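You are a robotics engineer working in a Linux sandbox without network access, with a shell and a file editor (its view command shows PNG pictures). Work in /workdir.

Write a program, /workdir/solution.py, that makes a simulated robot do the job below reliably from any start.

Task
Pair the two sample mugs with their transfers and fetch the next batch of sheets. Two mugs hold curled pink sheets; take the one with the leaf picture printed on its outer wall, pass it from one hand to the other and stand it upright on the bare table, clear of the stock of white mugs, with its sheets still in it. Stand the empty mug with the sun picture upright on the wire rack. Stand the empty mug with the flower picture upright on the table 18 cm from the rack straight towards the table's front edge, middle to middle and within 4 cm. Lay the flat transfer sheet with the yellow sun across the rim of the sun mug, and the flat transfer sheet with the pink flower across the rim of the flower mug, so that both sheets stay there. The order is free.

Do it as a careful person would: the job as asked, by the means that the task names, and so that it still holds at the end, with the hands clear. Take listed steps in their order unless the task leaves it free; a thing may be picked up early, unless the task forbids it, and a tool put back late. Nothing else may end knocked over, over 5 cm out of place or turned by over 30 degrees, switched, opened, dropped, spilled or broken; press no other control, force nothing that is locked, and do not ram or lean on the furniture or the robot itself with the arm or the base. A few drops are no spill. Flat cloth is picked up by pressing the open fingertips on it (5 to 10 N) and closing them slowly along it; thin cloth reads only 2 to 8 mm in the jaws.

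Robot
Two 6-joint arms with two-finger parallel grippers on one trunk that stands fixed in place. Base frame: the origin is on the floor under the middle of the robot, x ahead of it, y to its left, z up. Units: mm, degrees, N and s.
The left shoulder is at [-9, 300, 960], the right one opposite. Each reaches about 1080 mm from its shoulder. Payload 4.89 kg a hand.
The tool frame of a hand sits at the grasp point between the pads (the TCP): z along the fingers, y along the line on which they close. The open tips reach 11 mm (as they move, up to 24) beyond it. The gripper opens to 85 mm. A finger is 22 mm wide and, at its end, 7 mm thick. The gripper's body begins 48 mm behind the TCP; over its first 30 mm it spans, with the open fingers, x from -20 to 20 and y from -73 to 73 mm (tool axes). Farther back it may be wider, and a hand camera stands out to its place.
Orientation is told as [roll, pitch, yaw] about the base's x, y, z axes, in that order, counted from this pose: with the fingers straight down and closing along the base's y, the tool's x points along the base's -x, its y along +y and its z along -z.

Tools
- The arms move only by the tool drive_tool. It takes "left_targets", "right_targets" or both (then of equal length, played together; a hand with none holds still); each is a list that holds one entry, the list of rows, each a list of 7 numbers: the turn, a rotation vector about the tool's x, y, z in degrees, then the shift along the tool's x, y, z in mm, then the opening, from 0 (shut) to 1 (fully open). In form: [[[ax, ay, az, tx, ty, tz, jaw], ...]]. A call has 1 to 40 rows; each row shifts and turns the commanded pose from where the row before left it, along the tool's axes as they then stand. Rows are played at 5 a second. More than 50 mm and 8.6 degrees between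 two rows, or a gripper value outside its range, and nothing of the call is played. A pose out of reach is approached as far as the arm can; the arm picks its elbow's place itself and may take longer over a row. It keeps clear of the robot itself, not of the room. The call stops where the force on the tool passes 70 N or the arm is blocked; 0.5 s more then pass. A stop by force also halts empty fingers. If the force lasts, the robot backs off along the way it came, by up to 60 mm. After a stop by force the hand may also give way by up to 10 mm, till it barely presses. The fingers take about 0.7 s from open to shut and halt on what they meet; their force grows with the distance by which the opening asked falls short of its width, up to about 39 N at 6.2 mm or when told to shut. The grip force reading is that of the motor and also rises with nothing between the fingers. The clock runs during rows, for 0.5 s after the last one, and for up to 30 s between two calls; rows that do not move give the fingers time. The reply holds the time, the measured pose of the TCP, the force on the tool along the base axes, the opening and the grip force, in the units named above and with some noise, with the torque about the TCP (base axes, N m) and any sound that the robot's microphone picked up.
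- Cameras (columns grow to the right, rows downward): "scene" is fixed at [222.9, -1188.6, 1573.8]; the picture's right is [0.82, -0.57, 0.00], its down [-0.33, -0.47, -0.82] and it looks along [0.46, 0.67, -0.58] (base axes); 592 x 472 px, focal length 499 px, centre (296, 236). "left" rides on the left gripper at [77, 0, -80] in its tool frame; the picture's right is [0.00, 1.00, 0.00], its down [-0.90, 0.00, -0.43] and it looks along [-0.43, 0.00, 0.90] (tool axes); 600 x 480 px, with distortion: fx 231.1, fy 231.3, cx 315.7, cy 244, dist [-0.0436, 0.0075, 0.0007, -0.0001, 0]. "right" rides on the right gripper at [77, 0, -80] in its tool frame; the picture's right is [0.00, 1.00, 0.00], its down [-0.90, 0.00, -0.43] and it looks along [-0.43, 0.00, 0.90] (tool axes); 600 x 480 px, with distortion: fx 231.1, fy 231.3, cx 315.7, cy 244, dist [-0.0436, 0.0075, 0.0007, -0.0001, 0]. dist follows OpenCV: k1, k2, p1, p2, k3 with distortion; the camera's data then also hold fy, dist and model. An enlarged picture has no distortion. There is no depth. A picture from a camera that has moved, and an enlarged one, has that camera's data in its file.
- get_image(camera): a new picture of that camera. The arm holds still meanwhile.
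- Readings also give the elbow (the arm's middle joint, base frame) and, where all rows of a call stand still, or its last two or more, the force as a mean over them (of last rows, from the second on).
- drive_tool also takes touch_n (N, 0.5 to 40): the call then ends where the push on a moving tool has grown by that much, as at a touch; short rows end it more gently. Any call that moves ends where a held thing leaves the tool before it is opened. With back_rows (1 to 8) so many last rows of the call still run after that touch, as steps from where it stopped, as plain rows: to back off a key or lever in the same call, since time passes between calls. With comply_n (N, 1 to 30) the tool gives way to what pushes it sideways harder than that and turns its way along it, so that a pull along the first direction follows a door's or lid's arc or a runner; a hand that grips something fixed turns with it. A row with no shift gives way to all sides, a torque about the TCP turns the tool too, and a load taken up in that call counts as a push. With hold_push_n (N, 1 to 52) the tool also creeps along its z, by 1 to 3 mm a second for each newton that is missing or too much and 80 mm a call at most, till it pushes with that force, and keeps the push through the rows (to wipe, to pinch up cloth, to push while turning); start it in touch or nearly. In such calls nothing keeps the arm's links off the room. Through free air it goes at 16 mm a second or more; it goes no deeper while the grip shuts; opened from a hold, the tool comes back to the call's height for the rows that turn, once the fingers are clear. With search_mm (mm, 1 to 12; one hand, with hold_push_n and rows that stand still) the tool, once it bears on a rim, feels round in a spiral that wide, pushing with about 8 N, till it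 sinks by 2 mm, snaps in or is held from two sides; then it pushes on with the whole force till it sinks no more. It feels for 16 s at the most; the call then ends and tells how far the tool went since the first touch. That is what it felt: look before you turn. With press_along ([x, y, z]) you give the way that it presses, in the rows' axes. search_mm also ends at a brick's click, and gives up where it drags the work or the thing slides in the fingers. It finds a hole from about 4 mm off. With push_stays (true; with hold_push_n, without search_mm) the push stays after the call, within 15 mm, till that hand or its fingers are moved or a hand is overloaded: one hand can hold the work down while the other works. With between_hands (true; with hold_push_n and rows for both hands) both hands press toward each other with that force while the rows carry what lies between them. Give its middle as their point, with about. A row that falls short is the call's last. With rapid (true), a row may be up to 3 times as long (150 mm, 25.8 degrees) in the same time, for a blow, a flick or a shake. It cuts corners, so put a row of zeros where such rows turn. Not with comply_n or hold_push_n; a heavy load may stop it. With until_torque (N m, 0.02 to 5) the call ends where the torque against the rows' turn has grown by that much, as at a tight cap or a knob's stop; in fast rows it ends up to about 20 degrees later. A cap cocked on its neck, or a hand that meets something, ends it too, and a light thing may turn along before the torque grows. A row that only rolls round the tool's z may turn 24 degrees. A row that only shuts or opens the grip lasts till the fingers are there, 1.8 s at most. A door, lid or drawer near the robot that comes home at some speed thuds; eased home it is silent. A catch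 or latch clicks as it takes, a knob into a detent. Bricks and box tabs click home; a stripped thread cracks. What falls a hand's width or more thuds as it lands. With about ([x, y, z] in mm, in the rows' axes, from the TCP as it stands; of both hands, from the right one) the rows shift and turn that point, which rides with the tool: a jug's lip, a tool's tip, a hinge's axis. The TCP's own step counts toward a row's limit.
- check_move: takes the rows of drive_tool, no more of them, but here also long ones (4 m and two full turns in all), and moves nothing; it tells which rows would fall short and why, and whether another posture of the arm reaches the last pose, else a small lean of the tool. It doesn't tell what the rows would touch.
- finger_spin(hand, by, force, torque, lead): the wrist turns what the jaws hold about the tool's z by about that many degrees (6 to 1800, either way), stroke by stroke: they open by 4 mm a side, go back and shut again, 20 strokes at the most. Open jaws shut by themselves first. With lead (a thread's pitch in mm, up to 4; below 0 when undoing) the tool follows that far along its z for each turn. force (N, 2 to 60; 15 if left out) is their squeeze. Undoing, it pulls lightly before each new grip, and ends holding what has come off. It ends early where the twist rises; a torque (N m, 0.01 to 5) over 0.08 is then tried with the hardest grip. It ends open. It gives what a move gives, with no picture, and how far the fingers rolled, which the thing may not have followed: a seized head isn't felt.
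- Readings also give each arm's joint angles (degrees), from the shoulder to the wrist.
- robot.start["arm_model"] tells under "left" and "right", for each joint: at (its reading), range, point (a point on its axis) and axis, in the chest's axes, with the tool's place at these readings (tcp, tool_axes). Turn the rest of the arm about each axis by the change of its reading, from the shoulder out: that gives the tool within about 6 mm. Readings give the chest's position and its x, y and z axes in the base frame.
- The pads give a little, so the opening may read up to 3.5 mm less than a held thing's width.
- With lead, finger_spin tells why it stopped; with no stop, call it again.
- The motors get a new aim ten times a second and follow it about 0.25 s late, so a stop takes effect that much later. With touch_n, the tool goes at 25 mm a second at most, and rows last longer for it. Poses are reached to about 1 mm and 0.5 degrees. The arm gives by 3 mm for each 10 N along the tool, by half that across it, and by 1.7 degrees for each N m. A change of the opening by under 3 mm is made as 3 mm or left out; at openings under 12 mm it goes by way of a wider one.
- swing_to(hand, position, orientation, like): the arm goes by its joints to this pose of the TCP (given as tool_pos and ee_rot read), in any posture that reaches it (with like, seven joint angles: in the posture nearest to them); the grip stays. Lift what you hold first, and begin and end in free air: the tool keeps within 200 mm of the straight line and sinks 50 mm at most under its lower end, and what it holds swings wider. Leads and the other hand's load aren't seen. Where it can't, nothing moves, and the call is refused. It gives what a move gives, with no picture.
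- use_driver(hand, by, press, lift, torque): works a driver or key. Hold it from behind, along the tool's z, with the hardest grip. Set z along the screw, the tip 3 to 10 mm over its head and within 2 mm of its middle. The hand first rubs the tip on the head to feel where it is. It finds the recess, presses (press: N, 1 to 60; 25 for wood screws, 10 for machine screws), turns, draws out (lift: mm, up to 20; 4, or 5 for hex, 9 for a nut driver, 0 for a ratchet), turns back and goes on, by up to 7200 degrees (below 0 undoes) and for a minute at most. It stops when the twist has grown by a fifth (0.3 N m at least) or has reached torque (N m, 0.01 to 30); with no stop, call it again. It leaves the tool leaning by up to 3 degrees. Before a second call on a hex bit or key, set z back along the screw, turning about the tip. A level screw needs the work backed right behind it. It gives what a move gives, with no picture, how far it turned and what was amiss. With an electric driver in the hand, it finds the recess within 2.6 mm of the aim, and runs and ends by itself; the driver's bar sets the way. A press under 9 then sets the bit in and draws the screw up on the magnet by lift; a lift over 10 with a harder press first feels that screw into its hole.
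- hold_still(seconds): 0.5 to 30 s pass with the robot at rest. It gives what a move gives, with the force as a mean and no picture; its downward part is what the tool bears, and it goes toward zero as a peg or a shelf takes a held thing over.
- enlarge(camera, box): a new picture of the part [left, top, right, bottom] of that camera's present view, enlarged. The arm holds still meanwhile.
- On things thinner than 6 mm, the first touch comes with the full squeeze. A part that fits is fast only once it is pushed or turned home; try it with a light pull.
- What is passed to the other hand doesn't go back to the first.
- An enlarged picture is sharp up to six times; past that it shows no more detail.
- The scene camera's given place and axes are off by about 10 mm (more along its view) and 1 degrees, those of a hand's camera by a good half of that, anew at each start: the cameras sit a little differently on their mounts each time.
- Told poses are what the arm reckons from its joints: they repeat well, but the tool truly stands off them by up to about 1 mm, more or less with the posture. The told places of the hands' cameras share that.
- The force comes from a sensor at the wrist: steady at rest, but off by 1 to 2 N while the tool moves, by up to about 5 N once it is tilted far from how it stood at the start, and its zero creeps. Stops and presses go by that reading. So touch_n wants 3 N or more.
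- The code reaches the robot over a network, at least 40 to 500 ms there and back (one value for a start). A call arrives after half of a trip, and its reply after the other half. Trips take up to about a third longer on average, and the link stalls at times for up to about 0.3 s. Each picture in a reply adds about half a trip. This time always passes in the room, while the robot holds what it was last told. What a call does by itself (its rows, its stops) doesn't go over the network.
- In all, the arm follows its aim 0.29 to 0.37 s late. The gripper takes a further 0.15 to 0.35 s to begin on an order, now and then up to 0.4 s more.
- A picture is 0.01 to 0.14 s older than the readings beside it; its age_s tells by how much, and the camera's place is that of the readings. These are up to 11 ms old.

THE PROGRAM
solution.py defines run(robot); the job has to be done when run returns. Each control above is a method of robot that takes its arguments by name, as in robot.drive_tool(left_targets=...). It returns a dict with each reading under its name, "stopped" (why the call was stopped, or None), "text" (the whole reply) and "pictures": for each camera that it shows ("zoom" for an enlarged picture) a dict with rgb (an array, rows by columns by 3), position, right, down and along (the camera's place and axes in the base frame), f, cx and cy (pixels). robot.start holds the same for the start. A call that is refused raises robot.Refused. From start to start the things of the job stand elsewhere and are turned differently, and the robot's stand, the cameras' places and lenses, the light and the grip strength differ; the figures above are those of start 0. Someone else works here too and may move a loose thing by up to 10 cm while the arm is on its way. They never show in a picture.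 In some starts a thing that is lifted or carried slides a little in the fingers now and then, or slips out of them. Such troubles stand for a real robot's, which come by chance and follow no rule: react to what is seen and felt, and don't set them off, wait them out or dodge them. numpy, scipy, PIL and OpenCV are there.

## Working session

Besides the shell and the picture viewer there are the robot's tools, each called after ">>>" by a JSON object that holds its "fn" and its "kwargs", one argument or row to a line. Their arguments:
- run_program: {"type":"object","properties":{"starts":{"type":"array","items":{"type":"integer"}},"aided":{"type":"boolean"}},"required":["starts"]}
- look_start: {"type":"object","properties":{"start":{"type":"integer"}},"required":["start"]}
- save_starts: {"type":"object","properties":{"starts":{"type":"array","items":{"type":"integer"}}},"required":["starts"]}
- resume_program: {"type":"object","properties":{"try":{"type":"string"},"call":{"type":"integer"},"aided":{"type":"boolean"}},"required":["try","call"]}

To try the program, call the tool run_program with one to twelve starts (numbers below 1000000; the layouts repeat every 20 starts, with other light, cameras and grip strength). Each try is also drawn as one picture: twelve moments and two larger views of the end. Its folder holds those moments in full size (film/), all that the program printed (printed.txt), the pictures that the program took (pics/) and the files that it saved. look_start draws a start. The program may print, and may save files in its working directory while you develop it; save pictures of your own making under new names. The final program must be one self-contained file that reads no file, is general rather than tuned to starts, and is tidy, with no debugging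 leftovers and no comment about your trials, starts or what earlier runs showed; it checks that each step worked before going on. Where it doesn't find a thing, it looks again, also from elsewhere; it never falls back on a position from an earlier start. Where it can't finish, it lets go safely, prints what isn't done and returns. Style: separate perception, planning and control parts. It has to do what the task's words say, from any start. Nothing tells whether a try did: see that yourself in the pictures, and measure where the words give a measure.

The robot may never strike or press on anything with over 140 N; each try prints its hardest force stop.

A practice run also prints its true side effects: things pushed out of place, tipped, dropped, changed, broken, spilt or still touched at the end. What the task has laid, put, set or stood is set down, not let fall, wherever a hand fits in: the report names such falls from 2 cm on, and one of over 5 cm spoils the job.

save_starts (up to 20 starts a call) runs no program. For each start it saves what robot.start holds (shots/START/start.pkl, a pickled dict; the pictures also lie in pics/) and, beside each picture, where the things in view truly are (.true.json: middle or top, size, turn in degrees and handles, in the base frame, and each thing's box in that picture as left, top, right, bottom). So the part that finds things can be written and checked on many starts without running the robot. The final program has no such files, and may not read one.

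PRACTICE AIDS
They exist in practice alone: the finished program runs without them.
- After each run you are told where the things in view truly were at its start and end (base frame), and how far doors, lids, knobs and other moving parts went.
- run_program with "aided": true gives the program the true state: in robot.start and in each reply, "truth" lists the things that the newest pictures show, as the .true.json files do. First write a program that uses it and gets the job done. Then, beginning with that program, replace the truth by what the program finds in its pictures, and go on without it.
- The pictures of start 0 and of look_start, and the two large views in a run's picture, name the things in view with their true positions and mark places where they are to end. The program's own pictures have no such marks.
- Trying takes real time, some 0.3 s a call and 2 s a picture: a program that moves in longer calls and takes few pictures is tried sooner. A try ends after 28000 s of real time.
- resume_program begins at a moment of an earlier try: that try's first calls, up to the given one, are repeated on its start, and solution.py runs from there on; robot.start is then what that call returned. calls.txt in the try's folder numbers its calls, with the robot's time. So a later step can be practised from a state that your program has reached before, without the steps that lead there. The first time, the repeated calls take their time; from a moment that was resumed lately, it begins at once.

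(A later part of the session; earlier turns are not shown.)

```bash
cd /workdir && wc -l dev/p*.py solution.py && cat dev/build.sh
```

```text
   115 dev/p0_geom.py
   589 dev/p1_vision.py
   109 dev/p2_kin.py
   248 dev/p2_plan.py
   157 dev/p3_ctrl.py
   417 dev/p4_job.py
  1679 solution.py
  3314 total
cd /workdir/dev
cat p0_geom.py p1_vision.py p2_kin.py p2_plan.py p3_ctrl.py p4_job.py > ../solution.py
if [ "$1" = dbg ]; then cat dbg.py dbg2.py >> ../solution.py; fi
```

```bash
cd /workdir && cat dev/p0_geom.py dev/p3_ctrl.py
```

```text
"""Pair the sample mugs with their transfer sheets and fetch the leaf mug.

The right hand surveys the table, carries the mugs by their rims and slides each flat
sheet part way over the table's front edge.  The left hand takes the sheets there by
their faces, lays them on the mugs, and receives the leaf mug from the right hand.

Parts: geometry, perception, planning, control, the job.  Units: mm, degrees, N.
"""
from collections import Counter, namedtuple
from dataclasses import dataclass

import cv2
import numpy as np
from scipy import ndimage
from scipy.optimize import least_squares
from scipy.spatial.transform import Rotation

# Sizes of the things that are handled.
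MUG_RADIUS = 40.0
MUG_HEIGHT = 95.5
RIM_RADIUS = 37.6            # the middle of the mug's wall
HANDLE_REACH = 74.0
SHEET_SIZE = (94.0, 88.0)
RACK_SIZE = (152.0, 177.0)
RACK_HEIGHT = 20.5
FLOWER_OFFSET = 180.0        # from the rack towards the table's front edge

# Sizes of the hands.
FULL_OPENING = 85.0
TIP_REACH = 24.0             # of the shut fingertips beyond the TCP
FINGER_WIDTH = 22.0
CAMERA_PLACE = np.array([77.0, 0.0, -80.0])      # in the tool's axes

# How things are taken and carried.
RIM_GRIP_DEPTH = 8.0         # of the TCP under the rim, one finger inside the mug
BODY_GRIP_DEPTH = 12.0       # of the TCP under the rim, across the mug from above
SIDE_GRIP_DEPTH = 59.5       # of the TCP under the rim, across the mug from the side
CARRY_HEIGHT = 40.0          # of a mug's foot over the table
HANDOVER_HEIGHT = 32.0
OVERHANG = 36.0              # of a sheet over the table's edge


class Trouble(Exception):
    """A step did not work."""


# ======================================================================================
# Geometry
# ======================================================================================

UP = np.array([0.0, 0.0, 1.0])
FINGERS_DOWN = np.diag([-1.0, 1.0, -1.0])

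Pose = namedtuple("Pose", "p R")     # the TCP's place, and the tool's axes as columns


def wrap(angle, period=360.0):
    return (angle + period / 2) % period - period / 2


def unit(vector):
    return np.asarray(vector, float) / np.linalg.norm(vector)


def towards(heading):
    """Level unit vector(s) of a heading."""
    angle = np.radians(heading)
    return np.stack([np.cos(angle), np.sin(angle), np.zeros_like(angle)], -1)


def heading_of(vector):
    return float(np.degrees(np.arctan2(vector[1], vector[0])))


def apart(a, b):
    """Level distance of two points."""
    return float(np.hypot(a[0] - b[0], a[1] - b[1]))


def at_height(point, z):
    return np.array([point[0], point[1], z], float)


def turn(rotation_vector):
    return Rotation.from_rotvec(rotation_vector, degrees=True).as_matrix()


def turn_vector(matrix):
    return Rotation.from_matrix(matrix).as_rotvec(degrees=True)


def hanging(yaw, lean=0.0, heading=0.0):
    """Tool axes with the fingers down at a yaw, then leaned to point towards a heading."""
    return turn(-lean * towards(heading + 90.0)) @ turn(yaw * UP) @ FINGERS_DOWN


def level(heading, dip=0.0, roll=0.0):
    """Tool axes with the fingers towards a heading, one above the other.

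    They dip below the level, and a roll raises the camera, which is on their left.
    """
    z = turn(dip * towards(heading + 90.0)) @ towards(heading)
    x = turn(roll * z) @ towards(heading + 90.0)
    return np.column_stack([x, np.cross(z, x), z])


def shifted(pose, offset):
    return Pose(pose.p + offset, pose.R)


def backed(pose, distance):
    """The pose drawn back along the fingers."""
    return Pose(pose.p - distance * pose.R[:, 2], pose.R)


# ======================================================================================
# Control
# ======================================================================================

class Rig:
    """The robot and its newest readings."""

    def __init__(self, robot):
        self.robot = robot
        self.readings = dict(robot.start)

    def call(self, control, **arguments):
        try:
            reply = getattr(self.robot, control)(**arguments)
        except self.robot.Refused as refusal:
            raise Trouble(f"{control} was refused: {refusal}") from refusal
        self.readings.update(reply)
        return reply


class Arm:
    """One arm with its gripper."""

    ROWS_PER_CALL = 40

    def __init__(self, rig, side):
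        self.rig, self.side = rig, side
        self.kinematics = Kinematics(rig.readings["arm_model"][side],
                                     np.array(rig.readings["chest position"]))
        self.mount = Mount()
        self.opening = min(self.width, FULL_OPENING)
        self.widths = (0.0, 0.0)     # between which the held thing's width lies
        self.trail = []              # the poses passed since the fingers shut on something

    def reading(self, name):
        return np.array(self.rig.readings[f"{self.side}_{name}"], float)

    @property
    def pose(self):
        R = Rotation.from_euler("xyz", self.reading("ee_rot"), degrees=True).as_matrix()
        return Pose(self.reading("tool_pos"), R @ FINGERS_DOWN)

    @property
    def width(self):
        return float(self.reading("gripper_width"))

    def play(self, rows, **options):
        return self.rig.call("drive_tool", **{f"{self.side}_targets": [rows]}, **options)

    def row(self, spin=(0, 0, 0), shift=(0, 0, 0)):
        return [*map(float, spin), *map(float, shift), self.opening / FULL_OPENING]

    def follow(self, *targets, speed=220.0, spin_speed=40.0, opening=None, settle=0, **options):
        """Go straight through the targets; tells why the robot stopped early, if it did."""
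        if opening is not None:
            self.opening = opening
        last, rows = self.pose, []
        for pose in plan_way(self.kinematics, last, self.reading("joint angles"), targets,
                             speed / 5, spin_speed / 5):
            rows.append(self.row(turn_vector(last.R.T @ pose.R), last.R.T @ (pose.p - last.p)))
            last = pose
        rows += [self.row()] * settle
        for first in range(0, len(rows), self.ROWS_PER_CALL):
            reply = self.play(rows[first:first + self.ROWS_PER_CALL], **options)
            if reply["stopped"]:
                return reply["stopped"]
        return None

    def move(self, *targets, **options):
        """Go straight through the targets, and make sure of having arrived."""
        stopped = self.follow(*targets, **options)
        if self.trail and not stopped:
            self.trail += targets
        goal, pose = targets[-1], self.pose
        if stopped or np.linalg.norm(pose.p - goal.p) > 9 or \
                np.linalg.norm(turn_vector(pose.R.T @ goal.R)) > 3:
            raise Trouble(f"the {self.side} hand did not reach {np.round(goal.p).tolist()}: "
                          f"{stopped or 'it fell short'}")

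    def feel(self, target, force=4.0, speed=12.0):
        """Creep towards the target; True if the hand met something on the way."""
        return self.follow(target, speed=speed, touch_n=force) is not None

    def swing(self, pose, joints):
        angles = Rotation.from_matrix(pose.R @ FINGERS_DOWN).as_euler("xyz", degrees=True)
        reply = self.rig.call("swing_to", hand=self.side, position=pose.p.tolist(),
                              orientation=angles.tolist(), like=joints.tolist())
        if reply["stopped"]:
            raise Trouble(f"the {self.side} arm was stopped: {reply['stopped']}")

    def grip(self, *openings):
        """Take the fingers through these openings, without moving the hand."""
        rows = []
        for self.opening in openings:
            rows.append(self.row())
        self.play(rows)

    def over(self, target, height, **options):
        """Rise to a height, cross over, and come down on the target."""
        pose = self.pose
        way = [Pose(at_height(pose.p, height), pose.R)] if pose.p[2] < height - 5 else []
        if target.p[2] < height - 5:
            way.append(Pose(at_height(target.p, height), target.R))
        self.move(*way, target, **options)

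    def ease_onto(self, target, approach):
        """Bring the open fingers round a thing that barely fits, trying aside after a touch."""
        for aside in (0.0, 2.0, -2.0, 4.0, -4.0):
            goal = shifted(target, aside * target.R[:, 1])
            if aside:
                self.move(shifted(goal, -approach), speed=40.0)
            if not self.feel(goal, speed=20.0) or np.linalg.norm(self.pose.p - goal.p) < 3.0:
                return
        self.move(shifted(target, -approach), speed=40.0)
        raise Trouble("the fingers do not get round the mug")

    def take(self, widths, *openings):
        """Shut the fingers by way of these openings on a thing whose width is in a range."""
        self.grip(*openings, 0.0)
        self.widths, self.trail = widths, [self.pose]
        if not self.holding:
            self.release(openings[0] + 15.0)
            raise Trouble(f"the {self.side} hand got no hold")

    @property
    def holding(self):
        return bool(self.trail) and self.widths[0] < self.width < self.widths[1]

    def check_hold(self):
        if not self.holding:
            raise Trouble(f"the {self.side} hand has lost what it held")

    def carry(self, *targets, **options):
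        """Move with a thing, making sure after each stretch that it is still held."""
        for target in targets:
            self.move(target, **options)
            self.check_hold()

    def set_down(self, drop):
        """Lower the held mug by up to this much, till it stands."""
        touched = self.feel(shifted(self.pose, -drop * UP))
        self.check_hold()
        if not touched:
            raise Trouble("the mug did not touch down")

    def release(self, opening):
        """Open slowly to this width."""
        opening = min(opening, FULL_OPENING)
        first = min(max(self.width + 6.0, 13.0), opening)
        self.grip(*np.linspace(first, opening, 2 + int((opening - first) / 14.0)))
        self.trail = []

    def picture(self):
        reply = self.rig.call("get_image", camera=self.side)
        return View(reply["pictures"][self.side], self.mount)
```

```bash
cd /workdir && cat dev/p4_job.py dev/dbg.py dev/dbg2.py
```

```text
# ======================================================================================
# The job
# ======================================================================================

def viewpoint(x, y, z, R):
    return Pose(np.array([x, y, z], float), R)


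# The right camera sees the table from these poses; they differ enough to calibrate it.
TABLE_VIEWS = [viewpoint(560, -300, 1080, hanging(0)),
               viewpoint(560, -330, 1030, hanging(80)),
               viewpoint(770, -200, 1040, hanging(0, 10, 0)),
               viewpoint(680, 50, 1050, hanging(-30)),
               viewpoint(560, -200, 1010, hanging(-90, 15, 90)),
               viewpoint(480, -260, 1000, hanging(-140, 20, 40))]
MORE_TABLE_VIEWS = [viewpoint(720, -330, 1040, reaching(10, 20)),
                    viewpoint(700, -80, 1040, reaching(50, 20)),
                    viewpoint(520, 80, 1020, hanging(-80)),
                    viewpoint(480, -120, 1080, hanging(0))]
STOCK_VIEWS = [viewpoint(700, -760, 1100, reaching(-10, 25)),
               viewpoint(730, -900, 1070, reaching(-20, 30)),
               viewpoint(720, -1000, 1060, reaching(-28, 35))]
MORE_STOCK_VIEWS = [viewpoint(640, -1080, 1060, reaching(-35, 35)),
                    viewpoint(830, -930, 1060, reaching(-22, 38)),
                    viewpoint(560, -880, 1080, reaching(-25, 25)),
                    viewpoint(800, -600, 1080, reaching(0, 28))]
LEFT_REST = viewpoint(560, 410, 1060, level(-8, 15))

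MUG_WIDTHS = (72.0, 83.5)        # what the fingers read across a mug, its wall and a sheet
WALL_WIDTHS = (2.5, 12.0)
SHEET_WIDTHS = (0.5, 6.0)


class Job:
    """The steps of the job, each checked, and tried again from a fresh look if it fails."""

    TRIES = 4

    def __init__(self, robot):
        rig = Rig(robot)
        self.left, self.right = Arm(rig, "left"), Arm(rig, "right")
        self.z = None                # the table's height
        self.scene = None
        self.leaf_passed = False
        self.leaf_stands = False
        self.sheets_spilt = False

    # --- Looking ----------------------------------------------------------------------

    @property
    def safe_height(self):
        """The fingers pass over two tiers of mugs at this height."""
        return self.z + 2 * MUG_HEIGHT + 50.0

    def view_from(self, pose):
        self.right.over(pose, min(pose.p[2], self.right.pose.p[2] + 300.0), opening=FULL_OPENING,
                        settle=1)
        return self.right.picture()

    def look_down(self, point, height=320.0, yaw=0.0):
        """A picture from straight above a point, from this height over the table."""
        return self.view_from(plan_look(self.right.kinematics, at_height(point, self.z + height), yaw))

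    def survey(self):
        """Find everything on the table, with more views if something is not seen."""
        views = []
        for poses in (TABLE_VIEWS, MORE_TABLE_VIEWS):
            views += [self.view_from(pose) for pose in poses]
            if self.z is None:
                self.z = calibrate(views, self.right.mount, Scene.LOW, Scene.HIGH)
            scene = Scene(views, self.z, self.scene)
            if not scene.missing():
                break
        else:
            print("Not seen:", ", ".join(scene.missing()))
        self.scene = scene

    def find_leaf_mug(self):
        """The leaf mug and its neighbours: on the table if it was seen there, else in the stock."""
        scene = self.scene
        if "leaf" in scene.mugs and scene.mugs["leaf"].rim[2] < self.z + 1.5 * MUG_HEIGHT:
            return scene.mugs["leaf"], scene.stock
        views = []
        for poses in (STOCK_VIEWS, MORE_STOCK_VIEWS):
            views += [self.view_from(pose) for pose in poses]
            mugs = [mug for tier in (1, 2) for mug in find_rims(
                views, Plane((380.0, -1250.0), (1120.0, -420.0), self.z + tier * MUG_HEIGHT, 2.0))]
            leaf = find_printed(views, mugs, "leaf")
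            if leaf:
                leaf.handle = find_handle(views, leaf, mugs)
                return leaf, [mug for mug in mugs if mug is not leaf]
        raise Trouble("the leaf mug is not seen")

    @staticmethod
    def confirm_rim(view, mug, tolerance=12.0):
        """Bring a mug's place up to date from a new picture; it must be about where it was."""
        rim = fit_rim([view], mug.rim)
        if rim is None or apart(rim, mug.rim) > tolerance:
            raise Trouble("a mug is not where it was")
        mug.rim = at_height(rim, mug.rim[2])

    def inspect_mug(self, name, yaw=0.0):
        """Look down on a sample mug for its exact place and its handle."""
        mug = self.scene.mugs.get(name)
        if mug is None:
            raise Trouble(f"the {name} mug is not seen")
        view = self.look_down(mug.rim, yaw=yaw)
        self.confirm_rim(view, mug)
        mug.handle = find_handle([view], mug, self.scene.stock)
        return mug

    def inspect_sheet(self, name, place):
        """Look down on a sheet that lies on the table near a place."""
        near_edge = self.scene.edge.depth(place) < 40
        view = self.look_down(place + (30.0 if near_edge else 0.0) * towards(self.scene.edge.inward),
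                              230.0 if near_edge else 320.0)
        sheet = find_sheets([view], Plane.around(place, 200.0, 2.0)).get(name)
        if sheet is None:
            raise Trouble(f"the {name} sheet is not where it was")
        self.scene.sheets[name] = sheet
        return sheet

    # --- The leaf mug -----------------------------------------------------------------

    def fetch_leaf_mug(self):
        give, heading = self.lift_leaf_mug()
        self.hand_over(give, heading)
        self.stand_leaf_mug()

    def lift_leaf_mug(self):
        """Take the leaf mug with the right hand and bring it to the place of the handover."""
        arm, scene = self.right, self.scene
        mug, neighbours = self.find_leaf_mug()
        high = self.safe_height + MUG_HEIGHT - 32.0
        lift = high - (mug.rim[2] - BODY_GRIP_DEPTH)
        grip = plan_body_grip(arm.kinematics, mug, neighbours, lift)
        view = self.view_from(backed(grip, 85.0))
        self.confirm_rim(view, mug)
        give, heading = plan_handover(arm.kinematics, self.left.kinematics, scene, grip)

        arm.move(Pose(mug.rim + 28.0 * UP, grip.R), speed=70.0, settle=1)
        self.confirm_rim(arm.picture(), mug, 4.0)
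        arm.ease_onto(Pose(mug.rim - BODY_GRIP_DEPTH * UP, grip.R), -34.0 * UP)
        arm.take(MUG_WIDTHS, 70.0)
        if arm.feel(shifted(arm.pose, 20.0 * UP), force=14.0, speed=20.0):
            arm.check_hold()
            raise Trouble("the leaf mug is caught")
        arm.check_hold()

        if apart(grip.p, give.p) > 150:
            arm.carry(Pose(at_height(grip.p, high), grip.R), speed=80.0)
            spin = wrap(heading_of(give.R[:, 2]) - heading_of(grip.R[:, 2]) - 90.0) + 90.0
            via = Pose(at_height((grip.p + give.p) / 2, high), turn(spin / 2 * UP) @ grip.R)
            above = shifted(give, (MUG_HEIGHT + 15.0) * UP)
            arm.carry(via, above, speed=170.0, spin_speed=32.0)
        arm.carry(shifted(give, 20.0 * UP), speed=90.0, settle=1)
        return give, heading

    def held_rim(self):
        """Where the rim of the mug in the right hand is, which may have slid in the fingers."""
        view = self.right.picture()
        for slid in (0.0, 8.0, 16.0):
            guess = self.right.pose.p + (BODY_GRIP_DEPTH - slid) * UP
            rim = fit_rim([view], guess, height_doubt=20.0)
            if rim is not None:
                return rim
        raise Trouble("the mug is not seen in the hand")

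    def hand_over(self, give, heading):
        left, right = self.left, self.right
        foot = self.held_rim()[2] - MUG_HEIGHT
        right.carry(shifted(right.pose, (self.z + HANDOVER_HEIGHT - foot) * UP), speed=50.0)
        ahead = towards(heading)
        take = side_grip(give.p + BODY_GRIP_DEPTH * UP, heading)
        left.move(shifted(take, 130.0 * UP - 100.0 * ahead), shifted(take, -90.0 * ahead),
                  opening=FULL_OPENING)
        right.check_hold()
        take = side_grip(self.held_rim(), heading)
        left.move(shifted(take, -50.0 * ahead), speed=60.0)
        left.ease_onto(take, 50.0 * ahead)
        right.check_hold()
        left.take(MUG_WIDTHS, 70.0)
        right.release(FULL_OPENING)
        self.leaf_passed = True
        right.move(backed(right.pose, 60.0), speed=50.0)
        right.move(viewpoint(520, -220, 1060, reaching(90, 20)))
        left.check_hold()

    def stand_leaf_mug(self):
        arm, scene = self.left, self.scene
        spot, heading = plan_leaf_place(arm.kinematics, scene)
        start = arm.pose
        end = Pose(at_height(spot, start.p[2]), side_grip(spot, heading).R)
        via = plan_detour(scene, start.p, end.p, HANDLE_REACH,
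                          obstacles(scene, without=[scene.mugs.get("leaf")]))
        arm.carry(Pose(via, side_grip(via, heading_of(via - arm.kinematics.base) - 15.0).R), end,
                  speed=120.0, spin_speed=25.0)
        arm.set_down(HANDOVER_HEIGHT + 14.0)
        arm.release(FULL_OPENING)
        arm.move(shifted(arm.pose, -60.0 * towards(heading)), speed=40.0)
        arm.move(shifted(arm.pose, 120.0 * UP), settle=1)
        view = arm.picture()
        mugs = find_rims([view], Plane.around(spot + MUG_HEIGHT * UP, 110.0, 2.0))
        arm.move(LEFT_REST)
        if not mugs:
            raise Trouble("the leaf mug does not stand where it was put")
        scene.mugs["leaf"] = mugs[0]
        self.sheets_spilt = not holds_sheets(view, mugs[0])
        self.leaf_stands = True

    def leaf_done(self):
        mug = self.scene.mugs.get("leaf")
        seen_on_table = mug is not None and abs(mug.rim[2] - self.z - MUG_HEIGHT) < 8
        return self.leaf_stands or (self.leaf_passed and seen_on_table and
                                    mug.rim[1] > goal_of(self.scene, "sun")[1] + 220)

    # --- The sample mugs --------------------------------------------------------------

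    def mug_done(self, name):
        mug = self.scene.mugs.get(name)
        return mug is not None and apart(mug.rim, goal_of(self.scene, name)) < 22

    def check_rack(self, views):
        """Make sure that the rack is still where it was seen."""
        rack = find_rack(views, Plane.around(self.scene.rack.centre, 260.0, 2.0))
        if rack is None or apart(rack.centre, self.scene.rack.centre) > 10:
            raise Trouble("the rack is not where it was")

    def move_mug(self, name):
        arm, scene = self.right, self.scene
        goal = goal_of(scene, name)
        if name in scene.laid:
            raise Trouble(f"the {name} mug is out of place under its sheet")
        for sheet_name, sheet in list(scene.sheets.items()):
            if apart(sheet.centre, goal) < 170:
                self.slide_to_edge(sheet_name)
        self.check_rack([self.look_down(scene.rack.centre - (30.0, 0.0, 0.0))])
        mug = self.inspect_mug(name)
        take, put = plan_rim_carry(arm.kinematics, scene, mug, goal)

        arm.move(Pose(at_height(take.p, arm.pose.p[2] - 30.0), take.R), shifted(take, 42.0 * UP),
                 settle=1)
        before = mug.rim
        self.confirm_rim(arm.picture(), mug, 5.0)
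        take = shifted(take, mug.rim - before)
        arm.grip(38.0)
        if arm.feel(take, speed=25.0):
            raise Trouble(f"the fingers met something at the {name} mug")
        arm.take(WALL_WIDTHS, 25.0, 15.0)

        height = max(self.z + CARRY_HEIGHT + MUG_HEIGHT, mug.rim[2] + 20.0) - RIM_GRIP_DEPTH
        via = plan_detour(scene, mug.rim, at_height(goal, mug.rim[2]), HANDLE_REACH,
                          obstacles(scene, without=[mug], rack=name != "sun"))
        arm.carry(Pose(at_height(take.p, height), take.R), speed=50.0)
        arm.carry(Pose(at_height(via + take.p - mug.rim, height), take.R),
                  Pose(at_height(put.p, height), put.R), speed=130.0)
        arm.set_down(height - put.p[2] + 8.0)
        arm.release(38.0)
        arm.move(shifted(arm.pose, 50.0 * UP), speed=80.0)
        mug.rim = goal + MUG_HEIGHT * UP
        self.inspect_mug(name)

    # --- The flat sheets --------------------------------------------------------------

    def slide_to_edge(self, name):
        """Slide a sheet with the fingertips till it overhangs the front edge; gives the sheet."""
        arm, scene = self.right, self.scene
        if name not in scene.sheets or not scene.edge:
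            raise Trouble(f"the {name} sheet is not seen")
        sheet = self.inspect_sheet(name, scene.sheets[name].centre)
        for _ in range(3):
            if overhangs(sheet, scene.edge):
                return sheet
            press, *way = plan_slide(arm.kinematics, scene, sheet)
            arm.move(Pose(at_height(press.p, self.z + 150.0), press.R), shifted(press, 12.0 * UP),
                     opening=42.0)
            if not arm.feel(shifted(press, -8.0 * UP), force=3.0, speed=10.0):
                raise Trouble("the fingertips did not meet the sheet")
            height = arm.pose.p[2]
            arm.move(*(Pose(at_height(pose.p, height), pose.R) for pose in way), speed=55.0,
                     spin_speed=15.0, hold_push_n=4.0)
            arm.move(shifted(arm.pose, 20.0 * UP), speed=40.0)
            sheet = self.inspect_sheet(name, at_height(way[-1].p, self.z))
        raise Trouble(f"the {name} sheet does not follow the fingertips")

    def sheet_done(self, name):
        sheet, mug = self.scene.laid.get(name), self.scene.mugs.get(name)
        return bool(sheet and mug) and apart(sheet.centre, mug.rim) < 22

    def sheet_on_rim(self, name, mug):
        """The sheet that the right camera sees at the height of a mug's rim."""
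        sheet = find_sheets([self.right.picture()], Plane.around(mug.rim, 130.0, 2.0)).get(name)
        if sheet is None:
            raise Trouble(f"the {name} sheet is not seen on its mug")
        return sheet

    def lay_sheet(self, name):
        arm, scene = self.left, self.scene
        sheet = self.slide_to_edge(name)
        mug = self.inspect_mug(name, yaw=-60.0)
        self.right.move(shifted(self.right.pose, 70.0 * UP))
        heading = laying_heading(arm.kinematics, mug, obstacles(scene, without=[mug], rack=False))

        grip = plan_sheet_grip(sheet, scene.edge)
        ready = backed(grip, 40.0)
        entry = Pose(grip.p + (80.0, 120.0, 220.0), level(-65.0, 15.0, 15.0))
        arm.move(entry, shifted(ready, 80.0 * UP), opening=30.0)
        arm.move(ready, speed=90.0)
        if arm.feel(grip, force=6.0, speed=25.0):
            raise Trouble("the left hand met something at the table's edge")
        arm.take(SHEET_WIDTHS, 21.0, 13.0)
        del scene.sheets[name]
        arm.carry(shifted(grip, 170.0 * UP), speed=100.0)

        # The far corner droops: bring it beyond the rim, lower, and draw the sheet back level.
        lay = laying_pose(mug.rim, heading, *sheet_in_hand(grip, sheet))
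        beyond = 15.0 * towards(heading_of(mug.rim - lay.p))
        rolled = level(heading, roll=12.0)
        arm.carry(Pose(lay.p + beyond + 70.0 * UP, rolled), speed=130.0)
        arm.carry(Pose(lay.p + beyond + 22.0 * UP, rolled), speed=45.0)
        arm.move(Pose(lay.p + 12.0 * UP, level(heading, roll=6.0)), shifted(lay, 3.0 * UP),
                 speed=22.0, spin_speed=10.0)
        arm.check_hold()
        lay = laying_pose(mug.rim, heading, *sheet_in_hand(arm.pose, self.sheet_on_rim(name, mug)))
        arm.move(shifted(lay, 3.0 * UP), lay, speed=15.0)
        arm.release(21.0)
        arm.move(backed(lay, 50.0), speed=50.0)
        arm.move(shifted(backed(lay, 70.0), 110.0 * UP), LEFT_REST)
        scene.laid[name] = self.sheet_on_rim(name, mug)

    # --- Going through the steps ------------------------------------------------------

    def clear_hands(self):
        """Put back what a hand still holds, the way that it came, and withdraw both hands."""
        left, right = self.left, self.right
        if left.holding and right.holding:
            right.release(FULL_OPENING)
        if right.holding:
            self.rest_left()
        for arm in (right, left):
            if arm.holding:
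                origin, *way = arm.trail
                if arm.widths == SHEET_WIDTHS:
                    arm.move(*way[::-1], origin, speed=90.0)
                else:
                    arm.move(*way[::-1], shifted(origin, 15.0 * UP), speed=120.0)
                    arm.feel(shifted(origin, -(HANDOVER_HEIGHT + 14.0) * UP))
                arm.release(FULL_OPENING if arm.widths == MUG_WIDTHS else 30.0)
            arm.trail = []
            if arm is right and right.pose.p[2] < self.safe_height + 20:
                right.move(backed(right.pose, 30.0), speed=50.0)
                right.move(Pose(at_height(right.pose.p, self.safe_height + 60.0), right.pose.R))
        self.rest_left()

    def rest_left(self):
        arm = self.left
        if np.linalg.norm(arm.pose.p - LEFT_REST.p) > 20:
            away = shifted(arm.pose, -60.0 * towards(heading_of(arm.pose.R[:, 2])))
            arm.move(away, speed=50.0)
            arm.move(Pose(at_height(away.p, max(away.p[2], self.z + 210.0)), away.R), LEFT_REST)

    def steps(self):
        """Each step with its name and its test, in the order in which they are done."""
        return [("the leaf mug passed on and stood on the table", self.leaf_done, self.fetch_leaf_mug),
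                ("the sun mug on the rack", lambda: self.mug_done("sun"), lambda: self.move_mug("sun")),
                ("the flower mug before the rack", lambda: self.mug_done("flower"),
                 lambda: self.move_mug("flower")),
                ("the flower sheet on its mug", lambda: self.sheet_done("flower"),
                 lambda: self.lay_sheet("flower")),
                ("the sun sheet on its mug", lambda: self.sheet_done("sun"),
                 lambda: self.lay_sheet("sun"))]

    def undone(self):
        if not (self.scene and self.scene.rack and self.scene.edge):
            return self.steps()
        return [step for step in self.steps() if not step[1]()]

    def work(self):
        """Do the steps that are not done, till a fresh survey shows none left to try."""
        self.left.swing(LEFT_REST, self.left.kinematics.posture(LEFT_REST, flipped=True))
        self.survey()
        tries, fresh = Counter(), True
        while True:
            todo = [step for step in self.undone() if tries[step[0]] < self.TRIES]
            if not todo and fresh:
                return
            if not todo:
                self.survey()
                fresh = True
                continue
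            name, _, action = todo[0]
            tries[name] += 1
            try:
                action()
                fresh = False
            except Trouble as trouble:
                print(f"Trouble with {name}: {trouble}.")
                self.clear_hands()
                self.survey()
                fresh = True


def run(robot):
    job = Job(robot)
    try:
        job.work()
    except Trouble as trouble:
        print(f"Stopping: {trouble}.")
        try:
            if job.z is not None:
                job.clear_hands()
        except Trouble as further:
            print(f"The hands could not be cleared: {further}.")
    left_over = [name for name, _, _ in job.undone()]
    if job.sheets_spilt:
        left_over.append("the leaf mug's sheets kept in it")
    print("Not done: " + "; ".join(left_over) + "." if left_over else "The job is done.")

np.set_printoptions(precision=1,suppress=True,linewidth=200)
TRUTH={}
_call=Rig.call
def _dcall(self,control,**a):
    r=_call(self,control,**a)
    for t in r.get('truth') or []: TRUTH[t['name']]=t
    self.ncall=getattr(self,'ncall',0)+1
    if control in('drive_tool','hold_still','swing_to'):
        ex=[l[:170] for l in r['text'].split('\n') if not l.startswith(('left_','right_','time','chest','left joints','right joints'))]
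        hs=[h for h in('left','right') if h+'_targets' in a or a.get('hand')==h or control=='hold_still']
        with open('log.txt','a') as f:
            for h in hs: print(self.ncall,f"t={r['time']} {h[0]} p={r[h+'_tool_pos']} r={r[h+'_ee_rot']} F={r.get(h+'_mean force',r[h+'_wrist_force'])} M={r[h+'_moment']} w={r[h+'_gripper_width']} g={r[h+'_finger_force']}",ex or '',file=f)
    elif 'pictures' in r:
        with open('log.txt','a') as f: print(self.ncall,control,a,file=f)
    return r
Rig.call=_dcall
def tell(N):
    t=TRUTH[N];print('  ',N,t['centre'],[[int(x) for x in c] for c in t['own_corners']] if 'own_corners' in t else (t['yaw'],t['tilt'],t['foot_top_z']),t.get('lies_open',''))
def tmug(n):
    t=TRUTH[n];return np.array(t['centre'])-17*towards(t['yaw']),t['yaw']

def _log(*a):
    with open('log.txt','a') as f: print('#',*a,file=f)
def _wrap(name,show):
    fn=globals()[name]
    def w(*a,**k):
        r=fn(*a,**k);_log(name,show(r,a));return r
    globals()[name]=w
_wrap('calibrate',lambda r,a:(round(r,1),a[1].error.round(2).tolist()))
_wrap('fit_rim',lambda r,a:(r,'guess',np.array(a[1])))
_wrap('find_handle',lambda r,a:r)
_wrap('find_rack',lambda r,a:r)
_wrap('find_front_edge',lambda r,a:r)
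_wrap('find_sheets',lambda r,a:r)
_wrap('find_printed',lambda r,a:(a[2],r,r and {k:int(v) for k,v in read_prints(a[0],r,a[1]).items()}))
_wrap('holds_sheets',lambda r,a:r)
_wrap('laying_heading',lambda r,a:r)
for _n in('survey','fetch_leaf_mug','hand_over','stand_leaf_mug','move_mug','slide_to_edge','lay_sheet','clear_hands'):
    def _mk(n,fn):
        def w(self,*a):
            _log('>>>>',n,*[x for x in a if isinstance(x,str)]);return fn(self,*a)
        return w
    setattr(Job,_n,_mk(_n,getattr(Job,_n)))
```

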